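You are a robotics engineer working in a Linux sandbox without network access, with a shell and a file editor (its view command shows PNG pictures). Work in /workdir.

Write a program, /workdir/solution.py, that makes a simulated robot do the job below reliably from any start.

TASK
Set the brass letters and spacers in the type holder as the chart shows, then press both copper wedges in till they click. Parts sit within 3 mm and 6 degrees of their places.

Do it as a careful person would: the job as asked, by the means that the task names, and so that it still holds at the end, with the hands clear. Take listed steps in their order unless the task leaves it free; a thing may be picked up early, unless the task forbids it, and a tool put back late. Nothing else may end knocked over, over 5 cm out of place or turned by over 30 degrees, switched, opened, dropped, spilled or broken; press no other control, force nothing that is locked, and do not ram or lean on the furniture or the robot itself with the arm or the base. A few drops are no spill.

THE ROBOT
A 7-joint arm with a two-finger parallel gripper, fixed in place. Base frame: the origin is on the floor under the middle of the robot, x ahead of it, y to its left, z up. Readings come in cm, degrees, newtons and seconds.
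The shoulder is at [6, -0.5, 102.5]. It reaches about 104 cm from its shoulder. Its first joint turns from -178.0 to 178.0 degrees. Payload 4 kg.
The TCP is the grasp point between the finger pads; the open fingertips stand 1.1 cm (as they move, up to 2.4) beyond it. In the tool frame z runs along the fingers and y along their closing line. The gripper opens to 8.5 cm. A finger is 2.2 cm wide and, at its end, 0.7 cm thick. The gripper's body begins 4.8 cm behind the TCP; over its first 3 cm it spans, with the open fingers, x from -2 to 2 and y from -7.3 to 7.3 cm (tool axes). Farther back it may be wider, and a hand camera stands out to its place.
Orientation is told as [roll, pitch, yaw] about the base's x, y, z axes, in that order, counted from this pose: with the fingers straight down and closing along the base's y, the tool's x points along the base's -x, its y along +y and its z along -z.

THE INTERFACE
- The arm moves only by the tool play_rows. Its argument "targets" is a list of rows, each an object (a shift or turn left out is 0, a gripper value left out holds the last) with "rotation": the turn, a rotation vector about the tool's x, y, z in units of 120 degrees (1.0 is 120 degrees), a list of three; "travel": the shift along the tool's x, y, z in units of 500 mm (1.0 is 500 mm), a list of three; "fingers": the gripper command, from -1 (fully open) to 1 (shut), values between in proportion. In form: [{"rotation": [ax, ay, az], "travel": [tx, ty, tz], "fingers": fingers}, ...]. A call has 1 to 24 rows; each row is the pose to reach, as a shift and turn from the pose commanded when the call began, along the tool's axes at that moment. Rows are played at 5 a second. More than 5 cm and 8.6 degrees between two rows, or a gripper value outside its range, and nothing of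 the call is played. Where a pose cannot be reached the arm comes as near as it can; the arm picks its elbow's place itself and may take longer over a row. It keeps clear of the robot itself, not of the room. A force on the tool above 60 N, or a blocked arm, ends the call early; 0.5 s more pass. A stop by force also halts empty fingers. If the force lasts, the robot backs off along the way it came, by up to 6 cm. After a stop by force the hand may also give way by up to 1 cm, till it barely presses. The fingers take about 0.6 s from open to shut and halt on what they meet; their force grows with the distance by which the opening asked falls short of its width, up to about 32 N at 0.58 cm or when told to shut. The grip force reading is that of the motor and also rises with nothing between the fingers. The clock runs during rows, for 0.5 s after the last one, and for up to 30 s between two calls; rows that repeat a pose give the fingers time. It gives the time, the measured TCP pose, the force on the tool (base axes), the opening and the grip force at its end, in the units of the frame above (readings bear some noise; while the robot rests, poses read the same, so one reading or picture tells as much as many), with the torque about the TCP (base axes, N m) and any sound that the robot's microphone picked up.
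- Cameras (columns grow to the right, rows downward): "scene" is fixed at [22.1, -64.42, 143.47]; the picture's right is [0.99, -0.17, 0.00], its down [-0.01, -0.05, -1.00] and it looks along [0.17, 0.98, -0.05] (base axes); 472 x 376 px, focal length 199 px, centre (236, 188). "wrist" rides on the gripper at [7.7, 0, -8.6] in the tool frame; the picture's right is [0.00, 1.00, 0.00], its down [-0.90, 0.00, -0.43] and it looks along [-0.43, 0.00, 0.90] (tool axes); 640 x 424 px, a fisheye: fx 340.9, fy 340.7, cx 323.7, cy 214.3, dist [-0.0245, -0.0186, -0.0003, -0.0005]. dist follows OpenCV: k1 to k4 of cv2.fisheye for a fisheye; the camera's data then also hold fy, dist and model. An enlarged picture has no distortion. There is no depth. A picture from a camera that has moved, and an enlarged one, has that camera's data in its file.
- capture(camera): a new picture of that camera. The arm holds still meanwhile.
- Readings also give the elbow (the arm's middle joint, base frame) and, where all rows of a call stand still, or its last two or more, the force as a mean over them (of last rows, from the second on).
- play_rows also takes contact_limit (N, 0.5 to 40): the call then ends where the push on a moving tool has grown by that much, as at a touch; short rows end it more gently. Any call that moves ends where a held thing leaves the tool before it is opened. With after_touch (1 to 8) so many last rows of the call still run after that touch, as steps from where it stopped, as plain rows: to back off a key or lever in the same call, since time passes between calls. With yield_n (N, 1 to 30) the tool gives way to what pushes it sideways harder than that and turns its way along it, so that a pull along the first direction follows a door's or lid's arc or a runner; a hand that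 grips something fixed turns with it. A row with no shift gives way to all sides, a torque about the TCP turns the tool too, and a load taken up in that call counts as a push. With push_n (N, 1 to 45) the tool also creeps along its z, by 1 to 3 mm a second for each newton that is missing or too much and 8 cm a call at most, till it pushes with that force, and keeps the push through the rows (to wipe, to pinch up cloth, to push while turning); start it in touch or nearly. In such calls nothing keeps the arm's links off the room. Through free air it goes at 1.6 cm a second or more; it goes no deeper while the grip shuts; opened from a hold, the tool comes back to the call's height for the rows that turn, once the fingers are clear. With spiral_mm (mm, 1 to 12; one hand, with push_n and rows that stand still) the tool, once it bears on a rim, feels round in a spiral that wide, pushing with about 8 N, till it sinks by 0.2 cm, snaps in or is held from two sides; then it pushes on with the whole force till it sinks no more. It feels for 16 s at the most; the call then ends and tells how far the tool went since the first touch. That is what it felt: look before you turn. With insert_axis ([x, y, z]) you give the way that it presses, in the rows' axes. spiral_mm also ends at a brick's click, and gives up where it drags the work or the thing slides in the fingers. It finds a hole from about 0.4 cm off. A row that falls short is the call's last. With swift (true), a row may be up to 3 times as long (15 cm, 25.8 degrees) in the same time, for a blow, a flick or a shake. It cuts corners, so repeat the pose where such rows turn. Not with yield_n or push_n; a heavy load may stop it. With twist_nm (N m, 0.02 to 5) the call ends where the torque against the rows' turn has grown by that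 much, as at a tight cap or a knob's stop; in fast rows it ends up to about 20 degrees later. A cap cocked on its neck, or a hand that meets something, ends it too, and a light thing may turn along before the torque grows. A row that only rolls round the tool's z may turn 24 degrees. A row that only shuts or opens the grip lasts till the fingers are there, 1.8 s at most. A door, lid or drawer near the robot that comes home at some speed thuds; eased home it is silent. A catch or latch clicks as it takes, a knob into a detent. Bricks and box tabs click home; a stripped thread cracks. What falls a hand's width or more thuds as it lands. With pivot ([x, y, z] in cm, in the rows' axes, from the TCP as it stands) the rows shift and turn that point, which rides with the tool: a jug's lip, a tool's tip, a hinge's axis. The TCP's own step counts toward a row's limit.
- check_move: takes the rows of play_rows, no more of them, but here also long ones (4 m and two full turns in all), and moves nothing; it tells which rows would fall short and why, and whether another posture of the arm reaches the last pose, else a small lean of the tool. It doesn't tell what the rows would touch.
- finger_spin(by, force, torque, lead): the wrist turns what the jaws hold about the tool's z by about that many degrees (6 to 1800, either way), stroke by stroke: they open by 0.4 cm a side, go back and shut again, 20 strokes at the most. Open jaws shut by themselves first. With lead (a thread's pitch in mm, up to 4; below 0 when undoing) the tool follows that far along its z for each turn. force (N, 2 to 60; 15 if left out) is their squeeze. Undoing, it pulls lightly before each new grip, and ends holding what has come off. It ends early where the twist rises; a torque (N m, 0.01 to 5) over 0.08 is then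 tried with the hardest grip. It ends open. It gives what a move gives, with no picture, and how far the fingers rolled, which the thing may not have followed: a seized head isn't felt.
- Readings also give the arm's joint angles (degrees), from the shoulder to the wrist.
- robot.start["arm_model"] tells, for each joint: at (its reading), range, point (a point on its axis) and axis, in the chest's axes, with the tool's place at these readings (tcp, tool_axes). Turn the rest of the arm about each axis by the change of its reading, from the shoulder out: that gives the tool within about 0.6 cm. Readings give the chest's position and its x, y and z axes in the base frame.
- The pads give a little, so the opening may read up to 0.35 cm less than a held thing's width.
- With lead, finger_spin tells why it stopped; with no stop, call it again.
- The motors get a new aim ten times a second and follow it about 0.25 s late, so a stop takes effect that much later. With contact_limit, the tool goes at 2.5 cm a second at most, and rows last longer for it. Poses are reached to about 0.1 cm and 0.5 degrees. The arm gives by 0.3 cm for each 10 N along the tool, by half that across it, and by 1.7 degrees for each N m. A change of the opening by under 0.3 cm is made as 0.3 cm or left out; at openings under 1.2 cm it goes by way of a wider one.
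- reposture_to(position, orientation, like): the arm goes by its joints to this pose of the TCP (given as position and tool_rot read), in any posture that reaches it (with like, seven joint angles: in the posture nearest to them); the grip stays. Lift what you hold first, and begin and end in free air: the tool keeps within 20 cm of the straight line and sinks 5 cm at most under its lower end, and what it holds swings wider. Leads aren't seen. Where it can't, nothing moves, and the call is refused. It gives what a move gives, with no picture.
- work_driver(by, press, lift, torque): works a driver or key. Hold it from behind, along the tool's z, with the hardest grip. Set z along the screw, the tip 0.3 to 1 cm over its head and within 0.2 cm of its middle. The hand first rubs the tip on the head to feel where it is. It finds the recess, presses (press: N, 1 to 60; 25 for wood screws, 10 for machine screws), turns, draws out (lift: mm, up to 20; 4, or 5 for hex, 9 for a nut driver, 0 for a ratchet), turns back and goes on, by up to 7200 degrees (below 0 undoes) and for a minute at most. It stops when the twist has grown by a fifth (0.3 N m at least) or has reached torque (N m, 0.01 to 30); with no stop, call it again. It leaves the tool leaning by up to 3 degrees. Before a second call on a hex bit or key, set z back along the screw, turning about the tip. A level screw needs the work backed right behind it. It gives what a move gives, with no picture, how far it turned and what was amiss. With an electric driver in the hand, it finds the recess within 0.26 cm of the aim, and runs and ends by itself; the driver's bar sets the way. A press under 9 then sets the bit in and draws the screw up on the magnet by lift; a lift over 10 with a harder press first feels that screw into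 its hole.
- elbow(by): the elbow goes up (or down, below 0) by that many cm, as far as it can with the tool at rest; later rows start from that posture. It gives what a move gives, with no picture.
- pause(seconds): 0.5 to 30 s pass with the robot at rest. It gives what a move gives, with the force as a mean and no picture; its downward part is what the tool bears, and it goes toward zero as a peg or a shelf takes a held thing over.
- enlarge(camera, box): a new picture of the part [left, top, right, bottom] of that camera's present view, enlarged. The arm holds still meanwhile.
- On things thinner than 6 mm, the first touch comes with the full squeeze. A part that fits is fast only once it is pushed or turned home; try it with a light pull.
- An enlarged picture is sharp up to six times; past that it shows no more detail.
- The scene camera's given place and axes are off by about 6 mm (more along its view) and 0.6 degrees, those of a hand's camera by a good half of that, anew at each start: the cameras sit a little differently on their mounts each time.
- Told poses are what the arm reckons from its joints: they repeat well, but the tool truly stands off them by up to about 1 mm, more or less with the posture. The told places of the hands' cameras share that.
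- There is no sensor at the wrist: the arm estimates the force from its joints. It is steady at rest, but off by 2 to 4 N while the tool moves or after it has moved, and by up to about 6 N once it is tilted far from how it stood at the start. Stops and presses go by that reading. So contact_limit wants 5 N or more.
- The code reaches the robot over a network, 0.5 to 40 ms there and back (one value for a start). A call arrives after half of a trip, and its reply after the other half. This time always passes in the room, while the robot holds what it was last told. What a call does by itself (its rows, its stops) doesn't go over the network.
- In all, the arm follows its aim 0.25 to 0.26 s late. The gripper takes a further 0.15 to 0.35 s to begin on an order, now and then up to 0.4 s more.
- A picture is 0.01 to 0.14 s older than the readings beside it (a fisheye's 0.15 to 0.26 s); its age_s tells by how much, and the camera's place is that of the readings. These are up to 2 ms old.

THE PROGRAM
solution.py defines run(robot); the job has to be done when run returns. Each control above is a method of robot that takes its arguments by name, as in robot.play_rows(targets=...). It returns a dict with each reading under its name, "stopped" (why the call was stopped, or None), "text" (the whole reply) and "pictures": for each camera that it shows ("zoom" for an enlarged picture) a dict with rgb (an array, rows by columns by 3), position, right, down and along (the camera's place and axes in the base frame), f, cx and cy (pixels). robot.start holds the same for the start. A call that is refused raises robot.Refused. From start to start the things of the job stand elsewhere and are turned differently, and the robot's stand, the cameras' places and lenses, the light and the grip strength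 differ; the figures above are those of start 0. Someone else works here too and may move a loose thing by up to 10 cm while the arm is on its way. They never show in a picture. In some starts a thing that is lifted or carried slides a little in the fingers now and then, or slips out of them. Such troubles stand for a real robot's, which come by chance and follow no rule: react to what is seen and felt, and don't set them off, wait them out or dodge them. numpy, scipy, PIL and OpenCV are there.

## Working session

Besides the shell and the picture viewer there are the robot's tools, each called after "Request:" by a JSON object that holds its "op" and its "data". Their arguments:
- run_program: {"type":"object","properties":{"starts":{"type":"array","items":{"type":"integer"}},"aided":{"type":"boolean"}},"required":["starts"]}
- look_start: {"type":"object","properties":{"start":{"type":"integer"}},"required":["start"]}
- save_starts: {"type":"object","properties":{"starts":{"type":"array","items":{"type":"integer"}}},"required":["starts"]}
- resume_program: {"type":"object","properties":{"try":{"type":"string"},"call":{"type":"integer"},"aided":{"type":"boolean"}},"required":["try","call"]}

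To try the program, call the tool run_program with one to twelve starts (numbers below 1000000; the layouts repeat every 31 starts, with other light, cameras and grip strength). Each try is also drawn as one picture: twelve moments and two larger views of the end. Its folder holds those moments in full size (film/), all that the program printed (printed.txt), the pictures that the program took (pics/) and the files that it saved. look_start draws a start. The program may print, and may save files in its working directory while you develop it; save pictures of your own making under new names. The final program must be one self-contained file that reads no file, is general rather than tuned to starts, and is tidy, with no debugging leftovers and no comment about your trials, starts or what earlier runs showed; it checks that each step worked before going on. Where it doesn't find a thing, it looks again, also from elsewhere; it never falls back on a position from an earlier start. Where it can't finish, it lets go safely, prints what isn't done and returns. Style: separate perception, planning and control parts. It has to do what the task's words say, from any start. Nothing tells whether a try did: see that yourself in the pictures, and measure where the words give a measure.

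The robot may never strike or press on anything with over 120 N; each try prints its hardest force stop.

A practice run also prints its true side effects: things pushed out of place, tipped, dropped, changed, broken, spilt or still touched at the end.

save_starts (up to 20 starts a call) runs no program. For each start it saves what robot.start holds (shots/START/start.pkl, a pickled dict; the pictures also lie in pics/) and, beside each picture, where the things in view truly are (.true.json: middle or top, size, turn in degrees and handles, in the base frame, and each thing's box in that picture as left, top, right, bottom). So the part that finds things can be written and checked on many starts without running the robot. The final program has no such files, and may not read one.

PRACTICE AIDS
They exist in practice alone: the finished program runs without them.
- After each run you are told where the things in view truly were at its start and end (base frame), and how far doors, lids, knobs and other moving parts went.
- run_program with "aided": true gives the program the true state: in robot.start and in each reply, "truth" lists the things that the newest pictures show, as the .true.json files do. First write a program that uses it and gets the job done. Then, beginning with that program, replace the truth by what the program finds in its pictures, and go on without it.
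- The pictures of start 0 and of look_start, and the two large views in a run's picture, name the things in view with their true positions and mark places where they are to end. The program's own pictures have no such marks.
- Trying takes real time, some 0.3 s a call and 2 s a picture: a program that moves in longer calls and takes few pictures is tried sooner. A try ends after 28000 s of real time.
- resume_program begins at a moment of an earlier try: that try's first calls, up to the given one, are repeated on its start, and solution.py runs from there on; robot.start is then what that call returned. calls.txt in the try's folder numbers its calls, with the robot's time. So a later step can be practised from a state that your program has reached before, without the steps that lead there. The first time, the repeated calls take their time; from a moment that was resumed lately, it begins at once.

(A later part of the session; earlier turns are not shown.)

```bash
cd /workdir && cat src/b1_view.py src/b2_find.py
```

```text
# ======================================================================================
# Perception
# ======================================================================================


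class View:
    """A picture with its camera. The camera's axes are right, down and along."""

    def __init__(self, rgb, camera, f, centre, dist=None, screens=()):
        self.rgb, self.camera, self.dist = rgb, camera, dist
        self.f, self.centre = np.array(f, float), np.array(centre, float)
        self.screens = list(screens)

    @staticmethod
    def of_picture(picture, screens=()):
        axes = np.array([picture["right"], picture["down"], picture["along"]], float).T
        camera = Pose(np.array(picture["position"], float), Rotation.from_matrix(axes).as_matrix())
        dist = picture["dist"] if picture.get("model") == "fisheye" else None
        f = (picture["f"], picture.get("fy", picture["f"]))
        centre = (picture["cx"] - PIXEL_MIDDLE, picture["cy"] - PIXEL_MIDDLE)
        return View(np.asarray(picture["rgb"], np.float32), camera, f, centre, dist, screens)

    def remounted(self, tool, error):
        """The same picture, with the camera moved on the tool by the mount's error."""
        step = np.concatenate([tool.R @ error[:3], tool.R @ error[3:]])
        return View(self.rgb, self.camera.nudged(step), self.f, self.centre, self.dist, self.screens)

    def _bend(self, angle):
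        return angle * (1 + sum(k * angle ** (2 * n + 2) for n, k in enumerate(self.dist)))

    def project(self, points):
        q = self.camera.local(points)
        if self.dist is None:
            return q[..., :2] / np.maximum(q[..., 2:], 1e-3) * self.f + self.centre
        radius = np.linalg.norm(q[..., :2], axis=-1, keepdims=True) + 1e-9
        angle = np.minimum(np.arctan2(radius, q[..., 2:]), 1.35)
        return q[..., :2] / radius * self._bend(angle) * self.f + self.centre

    def rays(self, pixels):
        q = (np.asarray(pixels, float) - self.centre) / self.f
        if self.dist is not None:
            radius = np.linalg.norm(q, axis=-1, keepdims=True) + 1e-9
            angles = np.linspace(0, 1.35, 200)
            q = q / radius * np.tan(np.interp(radius, self._bend(angles), angles))
        return np.concatenate([q, np.ones_like(q[..., :1])], axis=-1) @ self.camera.R.T

    def on_level(self, pixels, height):
        rays = self.rays(pixels)
        return self.camera.p + rays * (height - self.camera.p[2]) / np.minimum(rays[..., 2:], -1e-3)

    def scale(self, point):
        """Pixels for each cm at a point."""
        return self.f[0] / np.linalg.norm(point - self.camera.p)

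    def shows(self, points, hidden_by=(), margin=2):
        pixels = self.project(points)
        inside = np.all((pixels > margin) & (pixels < np.array(self.rgb.shape[1::-1]) - 1 - margin), axis=-1)
        if self.dist is not None:
            inside &= np.linalg.norm((pixels - self.centre) / self.f, axis=-1) < FISHEYE_FIELD
        for box in [*self.screens, *hidden_by]:
            inside &= ~box.hides(self.camera.p, points)
        return inside

    def sample(self, points, image=None):
        """The picture's values at a two-dimensional array of points."""
        pixels = self.project(points).astype(np.float32)
        image = self.rgb if image is None else image
        return cv2.remap(image, pixels, None, cv2.INTER_LINEAR, borderMode=cv2.BORDER_REPLICATE)

    def smoothed_to(self, point, scale):
        excess = self.scale(point) / scale
        return cv2.GaussianBlur(self.rgb, (0, 0), 0.45 * excess) if excess > 1.3 else self.rgb

    def rectify(self, frame, half, scale):
        """The frame's x-y plane as a picture (rows run along y), with the plane's points."""
        xs, ys = np.meshgrid(span(half[0], 1 / scale), span(half[1], 1 / scale))
        points = frame(np.stack([xs, ys, 0 * xs], axis=-1))
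        return self.sample(points, self.smoothed_to(frame.p, scale)), points

    def crop(self, point, half, scale):
        """A view without distortion that is centred on a point, at so many pixels for each cm."""
        along = (point - self.camera.p) / np.linalg.norm(point - self.camera.p)
        right = np.cross(self.camera.R[:, 1], along)
        right /= np.linalg.norm(right)
        axes = np.array([right, np.cross(along, right), along]).T
        rgb, points = self.rectify(Pose(point, axes), (half, half), scale)
        f, middle = scale * np.linalg.norm(point - self.camera.p), (len(rgb) - 1) / 2
        return View(rgb, Pose(self.camera.p, axes), (f, f), (middle, middle), None, self.screens)

    @cached_property
    def tones(self):
        """Log brightness and two boosted log colour ratios: steps in them mark edges."""
        red, green, blue = cv2.split(np.log(cv2.GaussianBlur(self.rgb, (0, 0), 0.9) + 12))
        return cv2.merge([(red + green + blue) / 3, 2.0 * (red - green), 1.2 * (green - blue)])

    @cached_property
    def edge_maps(self):
        """How much of an edge each pixel holds, for each of EDGE_BINS directions of its normal."""
        across = cv2.Sobel(self.tones, cv2.CV_32F, 1, 0, scale=1 / 8)
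        down = cv2.Sobel(self.tones, cv2.CV_32F, 0, 1, scale=1 / 8)
        xx, yy, xy = (np.sum(a * b, axis=-1) for a, b in ((across, across), (down, down), (across, down)))
        size = np.sqrt(xx + yy)
        direction = 0.5 * np.arctan2(2 * xy, xx - yy)
        amount = size / (size + 0.04)
        return np.array([amount * np.cos(direction - k * np.pi / EDGE_BINS) ** 8 for k in range(EDGE_BINS)])


PIXEL_MIDDLE = 0.5
FISHEYE_FIELD = 0.97
EDGE_BINS = 16


def edge_pieces(view, outline, pose, hidden_by=()):
    """The outline's pieces in view: middles in the thing's frame, pixels, half spans and normals."""
    seen = outline.seen(pose.local(view.camera.p))
    middle, reach = outline.middle[seen], outline.reach[seen]
    pixels = view.project(pose(middle))
    spans = view.project(pose(middle + reach)) - pixels
    length = np.linalg.norm(spans, axis=1)
    keep = view.shows(pose(middle), hidden_by) & (length > 0.2 * np.linalg.norm(reach, axis=1) * view.scale(pose.p))
    normals = spans[:, ::-1] * (1, -1) / (length[:, None] + 1e-9)
    return middle[keep], pixels[keep], spans[keep], normals[keep]


def search_outline(view, outline, poses, shifts, hidden_by=()):
    """Tries each pose with each shift; gives (score, pose) with the best shift of each pose."""
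    found = []
    for pose in poses:
        middle, _, spans, normals = edge_pieces(view, outline, pose, hidden_by)
        if len(middle) < 4:
            continue
        bins = np.round(np.arctan2(normals[:, 1], normals[:, 0]) / np.pi * EDGE_BINS).astype(int) % EDGE_BINS
        pixels = np.round(view.project(pose(middle)[None] + shifts[:, None])).astype(int)
        pixels = np.clip(pixels, 0, np.array(view.rgb.shape[1::-1]) - 1)
        weights = np.linalg.norm(spans, axis=1)
        scores = view.edge_maps[bins[None], pixels[..., 1], pixels[..., 0]] @ weights / weights.sum()
        best = int(np.argmax(scores))
        found.append((float(scores[best]), pose.shifted(shifts[best])))
    return sorted(found, key=lambda entry: -entry[0])


@dataclass
class EdgeMatches:
    """Points of an outline, where the picture has their edges, and how much each counts."""
    points: np.ndarray
    pixels: np.ndarray
    normals: np.ndarray
    lengths: np.ndarray
    strengths: np.ndarray

    @property
    def weights(self):
        return self.strengths / (self.strengths + 0.015) * self.lengths / self.lengths.max()

    def misses(self, view, pose):
        return np.sum((view.project(pose(self.points)) - self.pixels) * self.normals, axis=1)


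def match_edges(view, outline, pose, reach, hidden_by=()):
    """Seeks each piece's edge up to so many pixels to both sides of it."""
    middle, pixels, spans, normals = edge_pieces(view, outline, pose, hidden_by)
    if len(middle) < 4:
        return None
    steps = span(np.ceil(reach) + 2, 1.0)
    taps = np.linspace(-0.75, 0.75, 5)
    at = pixels[:, None, None] + spans[:, None, None] * taps[:, None, None] + normals[:, None, None] * steps[:, None]
    values = cv2.remap(view.tones, at.reshape(-1, len(steps), 2).astype(np.float32), None, cv2.INTER_LINEAR,
                       borderMode=cv2.BORDER_REPLICATE).reshape(len(middle), len(taps), len(steps), 3).mean(axis=1)
    slope = np.linalg.norm(values[:, 2:] - values[:, :-2], axis=-1) / 2
    before, here, after = slope[:, :-2], slope[:, 1:-1], slope[:, 2:]
    offsets = steps[2:-2]
    merit = np.sqrt(here) * ((here >= before) & (here > after)) * np.exp(-(offsets / reach) ** 2)
    rows, best = np.arange(len(middle)), np.argmax(merit, axis=1)
    before, here, after = before[rows, best], here[rows, best], after[rows, best]
    shift = offsets[best] + np.clip((after - before) / (2 * (2 * here - before - after) + 1e-9), -0.5, 0.5)
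    return EdgeMatches(middle, pixels + normals * shift[:, None], normals, np.linalg.norm(spans, axis=1),
                       here * (merit[rows, best] > 0))


def fit_outline(views, outline, pose, freedom, reach, hidden_by=(), axes=np.eye(3), tolerance=0.03):
    """Moves an outline onto the edges in one or more pictures.

    freedom: how far the pose may be off, as three shifts and three turns along the given axes.
    Gives the pose and the share of the outline that lies on edges, within the tolerance.
    """
    scale = min(view.scale(pose.p) for view in views)
    basis = np.kron(np.eye(2), axes) * np.concatenate([freedom[:3], np.radians(freedom[3:])])
    tolerance = max(tolerance * scale, 0.9)
    amounts, fitted, matches = np.zeros(6), pose, []

    def misses_at(pose):
        return np.concatenate([found.misses(view, pose) for view, found in zip(views, matches)])

    for width in np.geomspace(max(reach * scale, 2.5 * tolerance), 2.5 * tolerance, 4):
        matches = [match_edges(view, outline, fitted, width, hidden_by) for view in views]
        if not all(matches):
            return pose, 0.0
        worth = np.concatenate([found.weights for found in matches])
        slopes = np.array([misses_at(pose.nudged(basis @ (amounts + 1e-3 * unit))) for unit in np.eye(6)])
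        slopes = (slopes - misses_at(fitted)).T / 1e-3
        for softness in (0.6, 0.35, 0.2):
            misses = misses_at(fitted)
            weighted = slopes.T * worth / (1 + (misses / (softness * width)) ** 2) ** 2 / tolerance ** 2
            amounts = amounts - np.linalg.solve(weighted @ slopes + np.eye(6), weighted @ misses + amounts)
            fitted = pose.nudged(basis @ amounts)
    agreement = np.exp(-(misses_at(fitted) / (1.5 * tolerance)) ** 2)
    return fitted, float(worth @ agreement / sum(found.lengths.sum() / found.lengths.max() for found in matches))


def meeting_point(views, points):
    """The point nearest to the lines of sight from each view's camera through its own point."""
    sights = [point - view.camera.p for view, point in zip(views, points)]
    across = [np.eye(3) - np.outer(sight, sight) / (sight @ sight) for sight in sights]
    return np.linalg.solve(sum(across) + 1e-3 * np.eye(3), sum(a @ point for a, point in zip(across, points)) + 1e-3 * points[0])


def ramp(values, low, high):
    return np.clip((values - low) / (high - low), 0, 1)


def weighted_mean(image, weights):
    return cv2.filter2D(image.astype(np.float32), -1, (weights / weights.sum()).astype(np.float32))


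def peaks(image, radius, least):
    """Rows and columns of an image's local maxima, the highest first."""
    disc = cv2.getStructuringElement(cv2.MORPH_ELLIPSE, (2 * radius + 1,) * 2)
    rows, columns = np.nonzero((image >= cv2.dilate(image, disc)) & (image > least))
    found = []
    for at in sorted(zip(rows, columns), key=lambda at: -image[at]):
        if all(np.hypot(at[0] - other[0], at[1] - other[1]) > radius for other in found):
            found.append(at)
    return found


class Palette:
    """Tells materials by colour. The bench's wood serves as the white balance."""
    WOOD = np.array([0.26, 0.33])

    def __init__(self, view):
        self.cast = np.zeros(2)
        _, red, yellow = self.channels(view.rgb[::4, ::4])
        wooden = (red > 0.1) & (red < 0.42) & (yellow > 0.18) & (yellow < 0.55)
        if wooden.any():
            self.cast = np.array([np.median(red[wooden]), np.median(yellow[wooden])]) - self.WOOD

    def channels(self, rgb):
        """Log brightness, redness (log red to green) and yellowness (log green to blue)."""
        red, green, blue = np.moveaxis(np.log(np.asarray(rgb, np.float32) + 4), -1, 0)
        return (red + green) / 2, red - green - float(self.cast[0]), green - blue - float(self.cast[1])

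    def grey(self, rgb):
        _, red, yellow = self.channels(rgb)
        return ramp(yellow, 0.28, 0.18) * ramp(np.abs(red - 0.05), 0.22, 0.14)

    def warmth(self, rgb):
        """Yellowness, and redness beyond what goes with it. Both are made up for the paleness of colours in glare."""
        _, red, yellow = self.channels(rgb)
        glare = ramp(np.asarray(rgb)[..., 0], 215, 252)
        return yellow + 0.07 * glare, red - 0.45 * yellow + 0.12 * glare

    def brass(self, rgb):
        yellow, red = self.warmth(rgb)
        return ramp(yellow, 0.5, 0.7) * ramp(red, 0.25, 0.1)

    def copper(self, rgb):
        yellow, red = self.warmth(rgb)
        return ramp(yellow, 0.35, 0.5) * ramp(red, 0.22, 0.35)

    def felt(self, rgb):
        _, red, yellow = self.channels(rgb)
        return ramp(red, -0.02, -0.1) * ramp(yellow, 0.05, 0.15)

    def brown(self, rgb):
        return ramp(self.channels(rgb)[1], 0.32, 0.42)

    def steel_on(self, rgb, holder_rgb):
        """Steel is lighter than the holder, or as light and less blue."""
        light, red, yellow = np.moveaxis(np.stack(self.channels(rgb), axis=-1) - self.channels(holder_rgb), -1, 0)
        return np.maximum(ramp(light, 0.3, 0.45), ramp(light, -0.25, 0.0) * ramp(red + yellow, 0.04, 0.08))

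    def metals(self, rgb):
        return {"brass": self.brass(rgb), "copper": self.copper(rgb), "steel": self.grey(rgb)}


def ground_under(view, height, half):
    """A level frame in the middle of what a view shows, not farther out than half the patch that is wanted."""
    offset = view.on_level(view.centre, height) - view.camera.p
    offset[:2] *= min(1.0, half / 2 / (np.hypot(*offset[:2]) + 1e-9))
    return Pose.level(view.camera.p + offset, 0)


def fit_holder(view, holder, play, twist, hidden_by=(), rise=0.05):
    """Finds the holder within so many cm, degrees and cm of height of a guess. Gives its pose and the fit's quality."""
    coarse = view.crop(holder.p, 9 + play, 12)
    guesses = [Pose(view.on_level(view.project(holder.p), holder.p[2] + height), turn(UP, angle) @ holder.R)
               for angle in span(twist, 1.0) for height in span(rise, 0.7)]
    found = search_outline(coarse, HOLDER_OUTLINE, guesses, grid(span(play, 0.1), span(play, 0.1)), hidden_by)
    if not found:
        return holder, 0.0
    return fit_outline([view], HOLDER_OUTLINE, found[0][1], np.array([0.3, 0.3, rise, 0, 0, 2]), 0.2, hidden_by)


def holder_colour(view, holder, hidden_by):
    """The colour of the holder's top face, or None where too little of it shows."""
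    points = holder(grid(span(6.5, 0.25), (-3.7, -0.6, 0.0, 0.6, 3.7)))[None]
    shown = view.shows(points, hidden_by)
    return np.median(view.sample(points)[shown], axis=0) if shown.sum() > 20 else None


def find_holder(view, palette, height, rise):
    """The holder in a wide view: a grey slab on a coloured ground, with a brown handle at one end."""
    scale, best = 2, []
    rgb, points = view.rectify(ground_under(view, height, 40), (40, 40), scale)
    grey = np.where(view.shows(points), palette.grey(rgb), 0.4).astype(np.float32)
    cells = grid(span(11, 1 / scale), span(11, 1 / scale)).reshape(22 * scale + 1, -1, 3).transpose(1, 0, 2)
    for yaw in range(0, 180, 6):
        outside = (np.abs(Pose.level((0, 0, 0), yaw).local(cells)[..., :2]) - HOLDER_HALF).max(axis=-1)
        slab, ring = outside < -0.3, (outside > 1.2) & (outside < 3)
        response = cv2.filter2D(grey, -1, (slab / slab.sum() - ring / ring.sum()).astype(np.float32))
        at = np.unravel_index(np.argmax(response), response.shape)
        best.append((response[at], Pose.level(points[at], yaw)))
    contrast, holder = max(best, key=lambda entry: entry[0])
    if contrast < 0.35:
        return None
    holder, quality = fit_holder(view, holder, 1.5, 6, rise=rise)
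    ends = [Pose(holder.p, turn(UP, angle) @ holder.R) for angle in (0, 180)]
    grips = [end(grid(np.linspace(9.5, HANDLE_END - 1, 9), (-0.3, 0, 0.3), (-0.5,)))[None] for end in ends]
    brown = [np.mean(palette.brown(view.sample(grip)) * view.shows(grip)) for grip in grips]
    return ends[int(np.argmax(brown))] if quality > 0.4 and abs(brown[0] - brown[1]) > 0.35 else None


def calibrate_mount(shots, error, holder, height_known):
    """Improves the wrist camera's mount error and the holder's pose, from (view, tool) pairs that show the holder."""
    for play, rise in ((2.0, 2.1), (0.4, 0.3)):
        seen = []
        for view, tool in shots:
            mounted = view.remounted(tool, error)
            fitted, quality = fit_holder(mounted, holder, play, 3, rise=rise)
            if quality > 0.62:
                seen.append((view, tool, match_edges(mounted, HOLDER_OUTLINE, fitted, 3)))
        if len(seen) < 4 or np.linalg.norm(np.ptp([tool.p[:2] for _, tool, _ in seen], axis=0)) < 16:
            return None

        def moved(x):
            return holder.nudged(np.array([x[6], x[7], 0.0 if height_known else x[8], 0, 0, x[9]]))

        def misses(x):
            found = [matches.misses(view.remounted(tool, x[:6]), moved(x)) * np.sqrt(matches.weights)
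                     for view, tool, matches in seen]
            return np.concatenate([*found, x[:3] / 0.5, x[3:6] / 0.01, x[8:9]])

        solved = least_squares(misses, np.concatenate([error, np.zeros(4)]), loss="soft_l1", f_scale=0.5, x_scale="jac")
        error, holder = solved.x[:6], moved(solved.x)
    return (error, holder) if np.median(np.abs(solved.fun)) < 1.0 else None


def fit_chart(view, chart):
    leaning = Pose(chart.p, turn(UP, chart.yaw) @ turn(EX, CHART_LEAN))
    return fit_outline([view], CHART_OUTLINE, leaning, np.array([1.0, 1.0, 1.0, 0.1, 0.1, 4]), 1.0, tolerance=0.06)


def find_chart(view, palette):
    """The chart in a wide view: the dark grey drawing that encloses the most yellow."""
    light = palette.channels(view.rgb)[0]
    grey, yellow = palette.grey(view.rgb) > 0.5, palette.brass(view.rgb) > 0.5
    drawings = []
    for level in np.arange(4.4, 5.2, 0.15):
        dark = cv2.morphologyEx((grey & (light < level)).astype(np.uint8), cv2.MORPH_OPEN, np.ones((5, 5), np.uint8))
        for contour in cv2.findContours(dark, cv2.RETR_EXTERNAL, cv2.CHAIN_APPROX_NONE)[0]:
            inside = cv2.fillPoly(np.zeros_like(dark), [contour], 1) > 0
            if inside.sum() > 1500 and yellow[inside].mean() > 0.05:
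                drawings.append(contour[:, 0])
    ring = grid((-1, 1), (-1, 1))[[0, 1, 3, 2]] * (*HOLDER_HALF * CHART_SCALE, 0)
    found = []
    for contour in drawings:
        rays = view.rays(contour) @ view.camera.R
        corners = cv2.approxPolyN((1000 * rays[:, :2] / rays[:, 2:]).astype(np.float32), 4)[0].astype(float) / 1000
        for order in [np.roll(way, shift, axis=0) for way in (corners, corners[::-1]) for shift in range(4)]:
            _, rotation, place = cv2.solvePnP(ring, order, np.eye(3), None, flags=cv2.SOLVEPNP_SQPNP)
            chart = view.camera @ Pose(place.ravel(), cv2.Rodrigues(rotation)[0])
            if angle_between(chart.R[2], turn(EX, CHART_LEAN)[2]) < 12:
                found.append(fit_chart(view, chart))
    chart, quality = max(found, key=lambda entry: entry[1], default=(None, 0.0))
    return chart if quality > 0.45 else None


GLYPH_SCALE = 16


def ink(rgb):
    """High where a picture of brass or yellow paper bears a dark stroke."""
    smooth = np.asarray(rgb, np.float32)
    return smooth[..., 2] - (smooth[..., 0] + smooth[..., 1]) / 2


def match_glyphs(view, frame, play, kinds, size=1.0):
    """For each kind (score, kind, place): where its glyph fits best near the frame's origin, in the x-y plane."""
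    rgb, points = view.rectify(frame, (np.array([1.1, 0.9]) + play) * size, GLYPH_SCALE / size)
    image, found = ink(rgb), []
    for kind in kinds:
        glyph = kind.glyph(GLYPH_SCALE)
        _, score, _, (column, row) = cv2.minMaxLoc(cv2.matchTemplate(image, glyph, cv2.TM_CCOEFF_NORMED))
        found.append((score, kind, points[row + glyph.shape[0] // 2, column + glyph.shape[1] // 2]))
    return sorted(found, key=lambda entry: -entry[0])


def read_chart(view, chart, palette):
    """The slots of both rows, each from the holder's closed end toward the handle, or None if unclear."""
    rows = []
    for y in CHANNEL_LINES:
        def metal_at(x):
            patch = chart(grid(x + span(0.3, 0.1), y + span(0.8, 0.1)) * CHART_SCALE)[None]
            shares = {metal: share.mean() for metal, share in palette.metals(view.sample(patch)).items()}
            shares["steel"] *= palette.channels(view.sample(patch))[0].mean() > ground + 0.25
            shares["brass"] *= 2
            return max(shares, key=shares.get) if max(shares.values()) > 0.5 else None

        ground = palette.channels(view.sample(chart(grid(span(4, 0.5)) * CHART_SCALE)[None]))[0].mean()
        slots, drawn, end = [], -CHANNEL_HALF[0], -CHANNEL_HALF[0]
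        while end < CHANNEL_HALF[0] - 1 and (metal := metal_at(drawn + 0.7)):
            kind = KINDS_OF[metal][0]
            if metal == "brass":
                frames = [Pose(chart(np.array([drawn + kind.width / 2, y, 0]) * CHART_SCALE), chart.R) for kind in LETTERS]
                matches = [match_glyphs(view, frame, (0.15 - 1.1 + kind.width / 2, 0.15), [kind], CHART_SCALE)[0]
                           for frame, kind in zip(frames, LETTERS)]
                score, kind, place = max(matches, key=lambda entry: entry[0])
                if score < 0.6:
                    return None
                drawn = chart.local(place)[0] / CHART_SCALE - kind.width / 2
            slots.append(Slot(kind, end + kind.width / 2, y))
            drawn, end = drawn + kind.width, end + kind.width
        if not slots or slots[-1].kind is not WEDGE or abs(end - CHANNEL_HALF[0]) > 0.4:
            return None
        rows.append(slots)
    return rows
```

```bash
cd /workdir && cat src/b3_parts.py src/b4_check.py; cat dev/trace.py dev/lint.py
```

```text
def find_trays(views, palette, frame, half, floor):
    """Poses of the felt-lined trays on the patch of bench around a level frame."""
    scale, felt, weight = 3, 0.0, 1e-6
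    for view in views:
        rgb, points = view.rectify(Pose.level((*frame.p[:2], floor + TRAY_FLOOR), frame.yaw), half, scale)
        sight = view.camera.p - points
        steep = view.shows(points) * (sight[..., 2] / np.linalg.norm(sight, axis=-1)) ** 6
        felt, weight = felt + steep * palette.felt(rgb), weight + steep
    felt = cv2.morphologyEx((felt / weight > 0.5).astype(np.uint8), cv2.MORPH_OPEN, np.ones((5, 5), np.uint8))
    trays = []
    for contour in cv2.findContours(felt, cv2.RETR_EXTERNAL, cv2.CHAIN_APPROX_NONE)[0]:
        edge = points[contour[:, 0, 1], contour[:, 0, 0], :2].astype(np.float32)
        middle, sides, yaw = cv2.minAreaRect(edge)
        if np.all(np.abs(np.sort(sides)[::-1] / 2 - TRAY_HALF + TRAY_RIM_WIDTH) < 1.2):
            trays.append(Pose.level((*middle, floor), yaw + 90 * (sides[0] < sides[1])))
    return trays


SPOT_HEIGHT = 1.4


@dataclass(eq=False)
class Spot:
    """Something on the bench with the colour of one of the metals; part is set once it has been examined."""
    place: np.ndarray
    metal: str
    strength: float
    part: Part = None
    leaning: bool = False
    doubtful: bool = False
    pending: bool = True
    looks: int = 0
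    drags: int = 0

    @staticmethod
    def over(part, floor):
        return Spot(np.array([*part.pose.p[:2], floor + SPOT_HEIGHT]), part.kind.metal, 1.0)

    def forget(self):
        self.part, self.pending = None, True

    @property
    def promise(self):
        """Grey things abound, so a steel spot counts for less."""
        return self.strength - 0.25 * (self.metal == "steel")


def find_spots(view, palette, frame, half, hidden_by, holder):
    """Blobs of a part's size that stand out from their surroundings in a metal's colour, around a frame on the bench."""
    scale = 5
    rgb, points = view.rectify(frame.shifted(UP * SPOT_HEIGHT), half, scale)
    ground = view.camera.p + (points - view.camera.p) * (1 + SPOT_HEIGHT / (view.camera.p[2] - points[..., 2:]))
    shown = view.shows(ground, hidden_by)
    smooth = cv2.GaussianBlur(rgb, (0, 0), 0.7)
    around = cv2.medianBlur(rgb.astype(np.uint8), 6 * scale + 1)
    light, red, yellow = np.array(palette.channels(smooth)) - palette.channels(around)
    pale, grey = palette.grey(smooth), holder_colour(view, holder, hidden_by)
    on_holder = 0.0 if grey is None else palette.steel_on(smooth, grey)
    on_bench = np.maximum(ramp(yellow, -0.05, -0.15) * ramp(light, -0.9, -0.5), ramp(light, 0.3, 0.5))
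    over_holder = holder_boxes(holder)[0].grown(0.6).hides(view.camera.p, ground)
    brass, copper = palette.brass(rgb) * ramp(yellow, 0.15, 0.3), palette.copper(rgb) * ramp(red, 0.15, 0.3)
    wanted_and_unwanted = {
        "brass": (brass, 0.4 * brass),
        "copper": (copper, 0.4 * copper),
        "steel": (pale * np.where(over_holder, on_holder, on_bench), 1.5 * pale * np.where(over_holder, on_holder, 1.0)),
    }
    radius = np.linalg.norm(grid(span(3.2, 1 / scale), span(3.2, 1 / scale)), axis=1).reshape(33, 33)
    core, ring = np.exp(-(radius / 0.7) ** 2 / 2), (radius > 2.2) & (radius < 3.2)
    blobs = np.array([weighted_mean(wanted * shown, core) - weighted_mean(unwanted * shown, ring)
                      for wanted, unwanted in wanted_and_unwanted.values()])
    strongest = blobs.max(axis=0)
    return [Spot(points[at], list(wanted_and_unwanted)[int(np.argmax(blobs[:, at[0], at[1]]))], float(strongest[at]))
            for at in peaks(strongest, 2 * scale, 0.2)]


LEVEL_FREEDOM = np.array([0.15, 0.15, 0.03, 0.5, 0.5, 3])
FULL_FREEDOM = np.array([0.2, 0.2, 0.2, 8, 8, 8])


def face_share(view, palette, part):
    """How much of the part's upper face, as posed, has the colour of its metal."""
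    axis = int(np.argmax(np.abs(part.pose.R[2])))
    points = grid(*[np.linspace(-0.85, 0.85, 7)] * 3) * part.kind.half
    points[:, axis] = part.kind.half[axis] * np.sign(part.pose.R[2, axis])
    points = part.pose(points)[None]
    shown = view.shows(points)
    return float(np.sum(palette.metals(view.sample(points))[part.kind.metal] * shown) / max(shown.sum(), 1))


def fit_part(view, part, hidden_by=(), freedom=LEVEL_FREEDOM):
    pose, quality = fit_outline([view], part.kind.outline, part.pose, freedom, 0.15, hidden_by)
    return Part(part.kind, pose), quality


def find_letter(view, place, floor, play, kinds=LETTERS, yaws=range(0, 360, 6)):
    """The upright letter whose glyph fits best near a place, with the score of that fit."""
    view = view.crop(np.array([place[0], place[1], floor + 2]), 2.2 + 1.5 * play, 1.5 * GLYPH_SCALE)
    face = floor + LETTERS[0].height + GLYPH_RISE

    def best_of(place, yaws, play, kinds):
        return max(((*match_glyphs(view, Pose.level((*place[:2], face), yaw), np.full(2, play), kinds)[0], yaw)
                    for yaw in yaws), key=lambda entry: entry[0])

    _, kind, place, yaw = best_of(place, yaws, play, kinds)
    score, kind, place, yaw = best_of(place, yaw + span(4, 1), 0.15, kinds)
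    return Part.resting(kind, turn(UP, yaw), place, floor), score


def find_block(view, palette, place, floor, play, kinds, rests, hidden_by):
    """Blocks whose edges fit near a place, among some kinds and ways of resting: (part, quality), the best first."""
    coarse = view.crop(np.array([place[0], place[1], floor + 1]), 2.2 + play, 18)
    shifts, tried = grid(span(play, 0.07), span(play, 0.07)), []
    for kind, rest in itertools.product(kinds, rests):
        poses = [Part.resting(kind, turn(UP, yaw) @ rest, place, floor).pose for yaw in range(0, 180, 5)]
        found = search_outline(coarse, kind.outline, poses, shifts, hidden_by)
        across = [entry for entry in found if abs(wrap(level_heading(entry[1]) - level_heading(found[0][1]), 180)) > 45]
        tried += [(score, Part(kind, pose)) for score, pose in found[:1] + across[:1]]
    fits = []
    for _, part in sorted(tried, key=lambda entry: -entry[0])[:6]:
        for way in (part, part.reversed()) if part.lying else (part,):
            fitted, quality = fit_part(view, way, hidden_by)
            fits.append((fitted, quality * ramp(face_share(view, palette, fitted), 0.2, 0.6)))
    return sorted(fits, key=lambda entry: -entry[1])


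@lru_cache
def block_turns():
    """All ways in which a block can be turned, about 12 degrees apart; those that look the same are left out."""
    heights = (np.arange(140) + 0.5) / 140
    return [turn(UP, 137.5 * k) @ turn(EY, np.degrees(np.arccos(height))) @ turn(UP, spin)
            for k, height in enumerate(heights) for spin in range(0, 180, 12)]


def find_tumbled_block(views, palette, place, kinds, guesses, hidden_by):
    """A block that rests in any way near a place, from views of two or more sides: (part, quality)."""
    hidden_by = [box for box in hidden_by if box.distance(place) < 4]
    crops = [view.crop(place, 3.0, 12) for view in views]
    shifts = [grid(span(0.9, 0.09), span(0.9, 0.09)) @ crop.camera.R.T for crop in crops]
    tried = []
    for kind, R in itertools.product(kinds, block_turns()):
        hits = [hit for crop, steps in zip(crops, shifts)
                for hit in search_outline(crop, kind.outline, [Pose(place, R)], steps, hidden_by)]
        if len(hits) == len(crops):
            middle = meeting_point(crops, [pose.p for _, pose in hits])
            tried.append((sum(score for score, _ in hits), Part(kind, Pose(middle, R))))

    def fitted(part):
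        pose, quality = fit_outline(views, part.kind.outline, part.pose, FULL_FREEDOM, 0.25, hidden_by)
        part = Part(part.kind, pose)
        return part, quality * ramp(np.mean([face_share(view, palette, part) for view in views]), 0.15, 0.5)

    starts = [*guesses, *(part for _, part in sorted(tried, key=lambda entry: -entry[0])[:25])]
    if not starts:
        return None, 0.0
    best, _ = max(map(fitted, starts), key=lambda entry: entry[1])
    axes = [np.eye(3)[:, order] * (1, 1, np.linalg.det(np.eye(3)[:, order])) for order in itertools.permutations(range(3))]
    others = [Part(kind, Pose(best.pose.p, best.pose.R @ swap)) for kind in KINDS_OF[best.kind.metal] for swap in axes]
    return max((fitted(way) for part in others for way in (part, part.reversed())), key=lambda entry: entry[1])


def head_frame(part):
    return Pose(part.pose(UP * (part.kind.height / 2 + GLYPH_RISE)), part.pose.R)


def glyph_score(view, part, play=0.15):
    """How well the part's head, as posed, shows its glyph."""
    return match_glyphs(view, head_frame(part), np.full(2, play), [part.kind])[0][0]


def identify_part(view, palette, place, metal, floor, hidden_by):
    """The part of that metal which rests on the floor near a place, with a quality between 0 and 1."""
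    rests = RESTING_TURNS
    if metal == "brass":
        part, quality = fit_part(view, find_letter(view, place, floor, 1.0)[0], hidden_by)
        score = glyph_score(view, part)
        if score > 0.72 and quality > 0.55:
            return part, (score + quality) / 2
        rests = RESTING_TURNS[1:]
    fits = find_block(view, palette, place, floor, 1.0, KINDS_OF[metal], rests, hidden_by)
    return fits[0] if fits else (None, 0.0)


def flat_margin(view, part, up, axis, side):
    """How far inside one of its edges the flat of the part's upper face ends; the foot's chamfer makes it end early."""
    half, along, steps = part.kind.half, 3 - up - axis, span(0.25, 0.01)
    points = np.zeros((21, len(steps), 3))
    points[..., up] = half[up] * np.sign(part.pose.R[2, up])
    points[..., along] = np.linspace(-0.6, 0.6, 21)[:, None] * half[along]
    points[..., axis] = side * (half[axis] + steps)
    profile = np.log(view.sample(part.pose(points)).mean(axis=0) + 4)
    changing = np.flatnonzero(np.linalg.norm(profile[2:] - profile[:-2], axis=1) > 0.035)
    return -steps[changing[0] + 1] if len(changing) and changing[0] > 3 else None


def chamfer_evidence(view, part):
    """Above zero where the chamfer shows at the part's foot as posed, below zero where it shows at its head."""
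    up = int(np.argmax(np.abs(part.pose.R[2])))
    if part.lying:
        foot, head = (flat_margin(view, part, up, 2, side) for side in (-1, 1))
        return 0.0 if foot is None or head is None else 4 * (foot - head)
    margins = [flat_margin(view, part, up, axis, side) for axis in (0, 1) for side in (-1, 1)]
    margins = [margin for margin in margins if margin is not None]
    return 2 * sum(CHAMFER - margin for margin in margins) * np.sign(part.pose.R[2, 2])


def head_evidence(view, palette, part, hidden_by):
    """Above zero where the picture agrees with which end is the part's head, below zero where it is the other end."""
    evidence = 0.0
    for sign, way in ((1, part), (-1, part.reversed())):
        way, quality = fit_part(view, way, hidden_by)
        evidence += sign * quality
        if part.kind is SPACER:
            evidence += sign * chamfer_evidence(view, way) / 2
        if part.kind.strokes and angle_between(way.pose.R[:, 2], view.camera.p - way.pose.p) < 70:
            face = way.pose(grid(span(0.5, 0.05), span(0.7, 0.05), (way.kind.height / 2,)))[None]
            shown = view.shows(face, hidden_by)
            if shown.mean() > 0.4:
                evidence += sign * np.clip(2 * (0.85 - palette.brass(view.sample(face))[shown].mean()), -0.3, 0.3)
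    return float(evidence)


def track_part(view, palette, part, hidden_by):
    """The part again, if it rests within some millimetres and degrees of where it was."""
    guesses = [Pose(part.pose.p, turn(UP, angle) @ part.pose.R) for angle in span(12, 3)]
    found = search_outline(view.crop(part.pose.p, 3, 22), part.kind.outline, guesses,
                           grid(span(0.6, 0.05), span(0.6, 0.05)), hidden_by)
    fits = [fit_part(view, Part(part.kind, pose), hidden_by, np.array([0.15, 0.15, 0, 0, 0, 3]))
            for pose in [part.pose] + [pose for _, pose in found[:1]]]
    part, quality = max(fits, key=lambda entry: entry[1])
    looks_right = glyph_score(view, part) > 0.5 if part.upright and part.kind.strokes else face_share(view, palette, part) > 0.3
    TRACE("track", part.kind.name, round(quality, 2), round(face_share(view, palette, part), 2), looks_right)
    return part if quality > 0.55 and looks_right else None


def fit_held(view, tool, part):
    """The part between the pads, where it can shift and turn only in their plane; None if it isn't made out."""
    def fitted(pose, freedom):
        pose, quality = fit_outline([view], part.kind.outline, pose, np.array(freedom), 0.2, axes=tool.R, tolerance=0.025)
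        found = Part(part.kind, pose)
        return found, (quality + glyph_score(view, found, 0.06)) / 2 if part.kind.strokes else quality

    guesses = [Pose(part.pose.p, turn(tool.R[:, 1], angle) @ part.pose.R) for angle in span(32, 4)]
    shifts = grid(span(0.9, 0.04), (0.0,), span(0.9, 0.1)) @ tool.R.T
    starts = search_outline(view.crop(part.pose.p, 3, 30), part.kind.outline, guesses, shifts)[:4]
    slid = [fitted(pose, [0.2, 0, 0.15, 0, 3, 0]) for pose in [part.pose] + [pose for _, pose in starts]]
    steady, quality = fitted(part.pose, [0.2, 0, 0.01, 0, 0.3, 0])
    found, best = max([(steady, quality + 0.1), *slid], key=lambda entry: entry[1])
    TRACE("held", part.kind.name, "steady %.2f" % quality, "slid %.2f" % max(q for _, q in slid),
          tool.R.T @ (found.pose.p - part.pose.p), round(angle_between(found.pose.R[:, 2], part.pose.R[:, 2]), 1))
    return found if best > 0.6 else None


def find_seated(view, palette, holder, slot, near, play, hidden_by):
    """Where along its channel the slot's part sits, or None if none sits there straight and all the way down.

    The view has to look across the channel: a part that stands too high then seems to stand beside it.
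    """
    part = slot.part_at(holder, near)
    if slot.kind.strokes:
        head = head_frame(part)
        frames = [Pose(head.p, turn(UP, angle) @ head.R) for angle in span(3, 1.5)]
        score, _, place = max((match_glyphs(view, frame, np.array([play, 0.5]), [slot.kind])[0] for frame in frames),
                              key=lambda entry: entry[0])
        seen = score > 0.65
    else:
        shifts = grid(span(play, 0.04), span(0.5, 0.04)) @ holder.R.T
        found = search_outline(view.crop(part.pose.p, 2 + play, 25), slot.kind.head_outline, [part.pose], shifts, hidden_by)
        if not found:
            return None
        pose, score = fit_outline([view], slot.kind.head_outline, found[0][1], np.array([0.1, 0.1, 0, 0, 0, 1]), 0.1, hidden_by)
        place, seen = pose.p, score > 0.5 and face_share(view, palette, Part(slot.kind, pose)) > 0.4
        if seen and slot.kind is SPACER:
            head = pose(grid(span(0.5, 0.1), span(0.7, 0.1), (SPACER.height / 2,)))[None]
            grey = holder_colour(view, holder, hidden_by)
            seen = grey is not None and palette.steel_on(view.sample(head), grey).mean() > 0.7
    x, y, _ = holder.local(place)
    SEAT.append("%s %.2f %+.2f %+.2f" % (slot.kind.name[:2], score, x - slot.x, y - slot.y))
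    return float(x) if seen and abs(y - slot.y) < 0.2 else None


import pickle, time
SEAT = []
np.set_printoptions(suppress=True, precision=2, linewidth=170)
LOG, PICS = [], []
T0 = time.time()
CAP = [3000]
class OutOfTime(BaseException):
    pass
def TRACE(*a):
    LOG.append('[%d p%d] ' % (time.time() - T0, len(PICS)) + ' '.join(str(x) for x in a).replace('array(', '').replace('np.float64', ''))
def KEEP(picture, arm, error):
    PICS.append(dict(pic={k: (cv2.imencode('.jpg', v, [cv2.IMWRITE_JPEG_QUALITY, 97, cv2.IMWRITE_JPEG_SAMPLING_FACTOR, cv2.IMWRITE_JPEG_SAMPLING_FACTOR_444])[1] if k == 'rgb' else v) for k, v in picture.items()}, tool=(arm.tool.p, arm.tool.R), width=arm.width, error=error.copy()))
    if time.time() - T0 > CAP[0] or len(PICS) > 700:
        CAP[0] = 1e9
        if not CAP[1:]:
            CAP.append(1)
            raise OutOfTime()
_run = run
def run(robot):
    try:
        _run(robot)
    except OutOfTime:
        print('OUT OF TIME')
    finally:
        open('log.txt', 'w').write('\n'.join(LOG))
        pickle.dump(PICS, open('pics.pkl', 'wb'))
        print('setbacks', [l.replace('SETBACK ', '')[:42] for l in LOG if 'SETBACK' in l][:9], 'real', int(time.time() - T0), 'pics', len(PICS))
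import ast,sys,builtins,symtable,re
src=open(sys.argv[1]).read(); tree=ast.parse(src)
top=symtable.symtable(src,'s','exec'); defined={s.get_name() for s in top.get_symbols() if s.is_assigned() or s.is_imported() or s.is_namespace()}|set(dir(builtins))
used=set()
def walk(t):
    for s in t.get_symbols():
        if s.is_referenced() and (s.is_global() or t is top):
            used.add(s.get_name())
            if s.get_name() not in defined: print('undefined',s.get_name(),t.get_name())
    for c in t.get_children(): walk(c)
walk(top)
print('unused globals',[n for n in defined-set(dir(builtins))-used])
import numpy as np,cv2,itertools
from scipy.spatial.transform import Rotation
known=set(dir(np))|set(dir(np.ndarray))|set(dir(cv2))|set(dir(itertools))|set(dir(Rotation))|set(dir(list))|set(dir(dict))|set(dir(str))|set(dir(np.linalg))
own=set(); loads=set()
for n in ast.walk(tree):
    if isinstance(n,ast.FunctionDef): own.add(n.name)
    if isinstance(n,ast.Attribute): (own if isinstance(n.ctx,ast.Store) else loads).add(n.attr)
    if isinstance(n,ast.ClassDef):
        for b in n.body:
            for x in ast.walk(b) if isinstance(b,(ast.Assign,ast.AnnAssign)) else []:
                if isinstance(x,ast.Name) and isinstance(x.ctx,ast.Store): own.add(x.id)
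print('unknown attrs',sorted(loads-known-own)); print('unused attrs',sorted(a for a in own-loads-used if not a.startswith('__') and len(re.findall(r'\b'+a+r'\b',src))<2))
```

```bash
cd /workdir && cat dev/drag_test.py; cat dev/inject.py; grep -n "no move\|SETBACK\|INJECT\|inject" runs/023_start69/log.txt | head -40
```

```text
src=open('/workdir/dev/plan_test.py').read().split("if __name__")[0]; exec(src)
rng=np.random.default_rng(0)
for i,(name,D) in enumerate(datasets()):
    if i%3!=int(sys.argv[1]): continue
    b=bench_of(name,D); pl=Planner(reach,b); out=[]
    for trial in range(8):
        k=rng.choice([SPACER,WEDGE,*LETTERS[:4]]); rest=RESTING_TURNS[rng.integers(4)]
        for _ in range(300):
            if trial<3: loc=(7+rng.uniform(0.9,1.8),rng.choice([-1,1])*rng.uniform(1.9,2.8),0); p=b.holder(loc)
            elif trial<6:
                t=b.trays[rng.integers(2)]; loc=(rng.choice([-1,1])*rng.uniform(7.6,8.2),rng.choice([-1,1])*rng.uniform(5.6,6.3),0); p=t(loc)
            else: loc=(rng.uniform(-9,9),rng.choice([-1,1])*rng.uniform(5.0,5.8),0); p=b.holder(loc)
            part=Part.resting(k,turn(UP,rng.uniform(0,360))@rest,p,b.floors(p,1e-6)[0])
            s=Spot(np.array([*p[:2],b.floor+1.4]),k.metal,1,part,pending=False)
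            c=part.box.corners(); c[:,2]=c[:,2].min()+.2
            if 0<b.gap_around(None,c) and b.gap_around(None,c.mean(0))>.7: break
        b.spots.append(s); seq=''; t0=time.time(); slot=Slot(k,0,-2.1525)
        for n in range(7):
            m=pl.next_move(s,slot)
            if m is None:
                seq+='X'; print('X',b.holder.local(part.pose.p),level_heading(part.pose)-b.holder.yaw,b.inside(part.pose.p),b.frame.local(p),[round(b.gap_around(s,part.pose.p+turn(UP,a)[:,0]*2.5),1) for a in range(0,360,45)],[round(b.inside(part.pose.p+turn(UP,a)[:,0]*2.5),1) for a in range(0,360,45)]); break
            if isinstance(m,Drag):
                seq+='d'; s.drags+=1; s.part=Part(k,s.part.pose.shifted(m.way)); s.place=s.place+m.way; continue
            if not m.goal: seq+='I'; break
            seq+='f' if round(m.goal.pose.R[2,2])!=round(s.part.pose.R[2,2]) else 'm'; s.part=m.goal; s.place=m.goal.pose.p
        b.spots.remove(s); out.append('%s%d:%s(%.0f)'%(k.name[0],RESTING_TURNS.index(rest) if False else [i for i,r in enumerate(RESTING_TURNS) if r is rest][0],seq,time.time()-t0))
    print(name,' '.join(out))

_RNG = np.random.default_rng(int(time.time() * 1000) % 100000)
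_LEFT = [6]
_pick = Handler.pick
def pick(self, spot, move, trusting):
    _pick(self, spot, move, trusting)
    b, arm = self.bench, self.arm
    if _LEFT[0] <= 0 or _RNG.random() > 0.33:
        return
    _LEFT[0] -= 1
    r, load = _RNG.random(), arm.load
    if r < 0.4:
        # set it down in a corner
        for _ in range(30):
            s = _RNG.choice([-1, 1])
            p = b.holder((7 + _RNG.uniform(1.3, 1.6), s * _RNG.uniform(2.2, 2.5), 0))
            if b.apart(p) > 3.5:
                break
        else:
            return
        yaw = min((b.holder.yaw + 90 * k for k in range(4)), key=lambda y: abs(wrap(y - self.planner.reach.facing(p))))
        tool = tool_pose((*p[:2], b.floor), yaw, tool_angles(arm.tool)[1])
        tool = tool.shifted((p - tool(arm.load.pose.p)) * (1, 1, 0))
        if not self.pilot.travel(self.planner.hover(tool, arm.gap, arm.load)):
            return
        arm.feel(arm.tool.shifted(UP * -4.3), 0.2, 5)
        TRACE("INJECT corner", arm.load.kind.name, b.holder.local(p))
        arm.rise(0.3)
        arm.open_to(round(arm.gap + 0.35, 1))
        raise Dropped(load)
    if r < 0.75:
        p = b.holder((_RNG.uniform(-7.5, 7), _RNG.uniform(-4.5, 4.5), 0))
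    else:
        t = b.trays[_RNG.integers(len(b.trays))]
        a = _RNG.uniform(-1, 1); s = np.sign(t.local(b.holder.p)[0])
        p = t((s * (9.6 + _RNG.uniform(-1, 1)), a * 6, 0))
    if b.inside(p) < 4 or b.gap_around(None, p * (1, 1, 0) + UP * (b.floor + 2.1)) < -5:
        _LEFT[0] += 1
        return
    yaw = self.planner.reach.facing(p) + _RNG.uniform(-90, 90) if _RNG.random() < 0.5 else b.holder.yaw + 180 * _RNG.integers(2) + _RNG.normal() * 8
    tool = tool_pose((*p[:2], b.floor), yaw, _RNG.choice([0, 0, 15, 30]))
    tool = tool.shifted((p - tool(arm.load.pose.p)) * (1, 1, 0))
    if self.pilot.travel(self.planner.hover(tool, arm.gap, arm.load)):
        TRACE("INJECT", arm.load.kind.name, b.holder.local(p))
        arm.open_to(round(arm.gap + 0.9, 1))
        arm.opening = 0.0
        arm.play([arm.tool] * 3)
        raise Dropped(load)
Handler.pick = pick
46:[250 p55] SETBACK a part slipped out of the fingers
52:[274 p60] INJECT D [15.78 13.34 -2.  ]
53:[277 p60] SETBACK a part slipped out of the fingers
101:[501 p87] INJECT corner spacer [ 8.4  -2.33  0.  ]
102:[503 p87] SETBACK a part slipped out of the fingers
108:[526 p91] no move spacer [30.91 29.61 89.5 ]
112:[547 p95] no move spacer [30.91 29.61 89.5 ]
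131:[642 p104] INJECT D [ 5.29 -1.08  0.  ]
132:[644 p104] SETBACK a part slipped out of the fingers
149:[761 p115] SETBACK the fingers didn't close on the part
177:[886 p130] no move spacer [30.91 29.61 89.5 ]
180:[913 p135] no move spacer [30.91 29.61 89.5 ]
182:[930 p138] no move spacer [30.91 29.61 89.5 ]
183:[953 p144] no move spacer [30.91 29.61 89.5 ]
193:[1019 p160] no move spacer [30.9  29.61 89.5 ]
216:[1181 p199] SETBACK a part is no longer where it was
219:[1194 p201] no move spacer [30.91 29.59 89.5 ]
222:[1218 p206] no move spacer [30.91 29.59 89.5 ]
223:[1228 p207] no move spacer [30.91 29.59 89.5 ]
224:[1253 p213] no move spacer [30.91 29.59 89.5 ]
230:[1304 p224] no move spacer [30.89 29.61 89.5 ]
250:[1440 p256] SETBACK the fingers didn't close on the part
253:[1451 p258] no move spacer [30.9  29.59 89.5 ]
256:[1476 p263] no move spacer [30.9  29.59 89.5 ]
257:[1487 p264] no move spacer [30.9  29.59 89.5 ]
258:[1510 p270] no move spacer [30.9  29.59 89.5 ]
262:[1549 p281] no move spacer [30.91 29.6  89.5 ]
283:[1701 p315] no move spacer [30.86 29.56 89.5 ]
```

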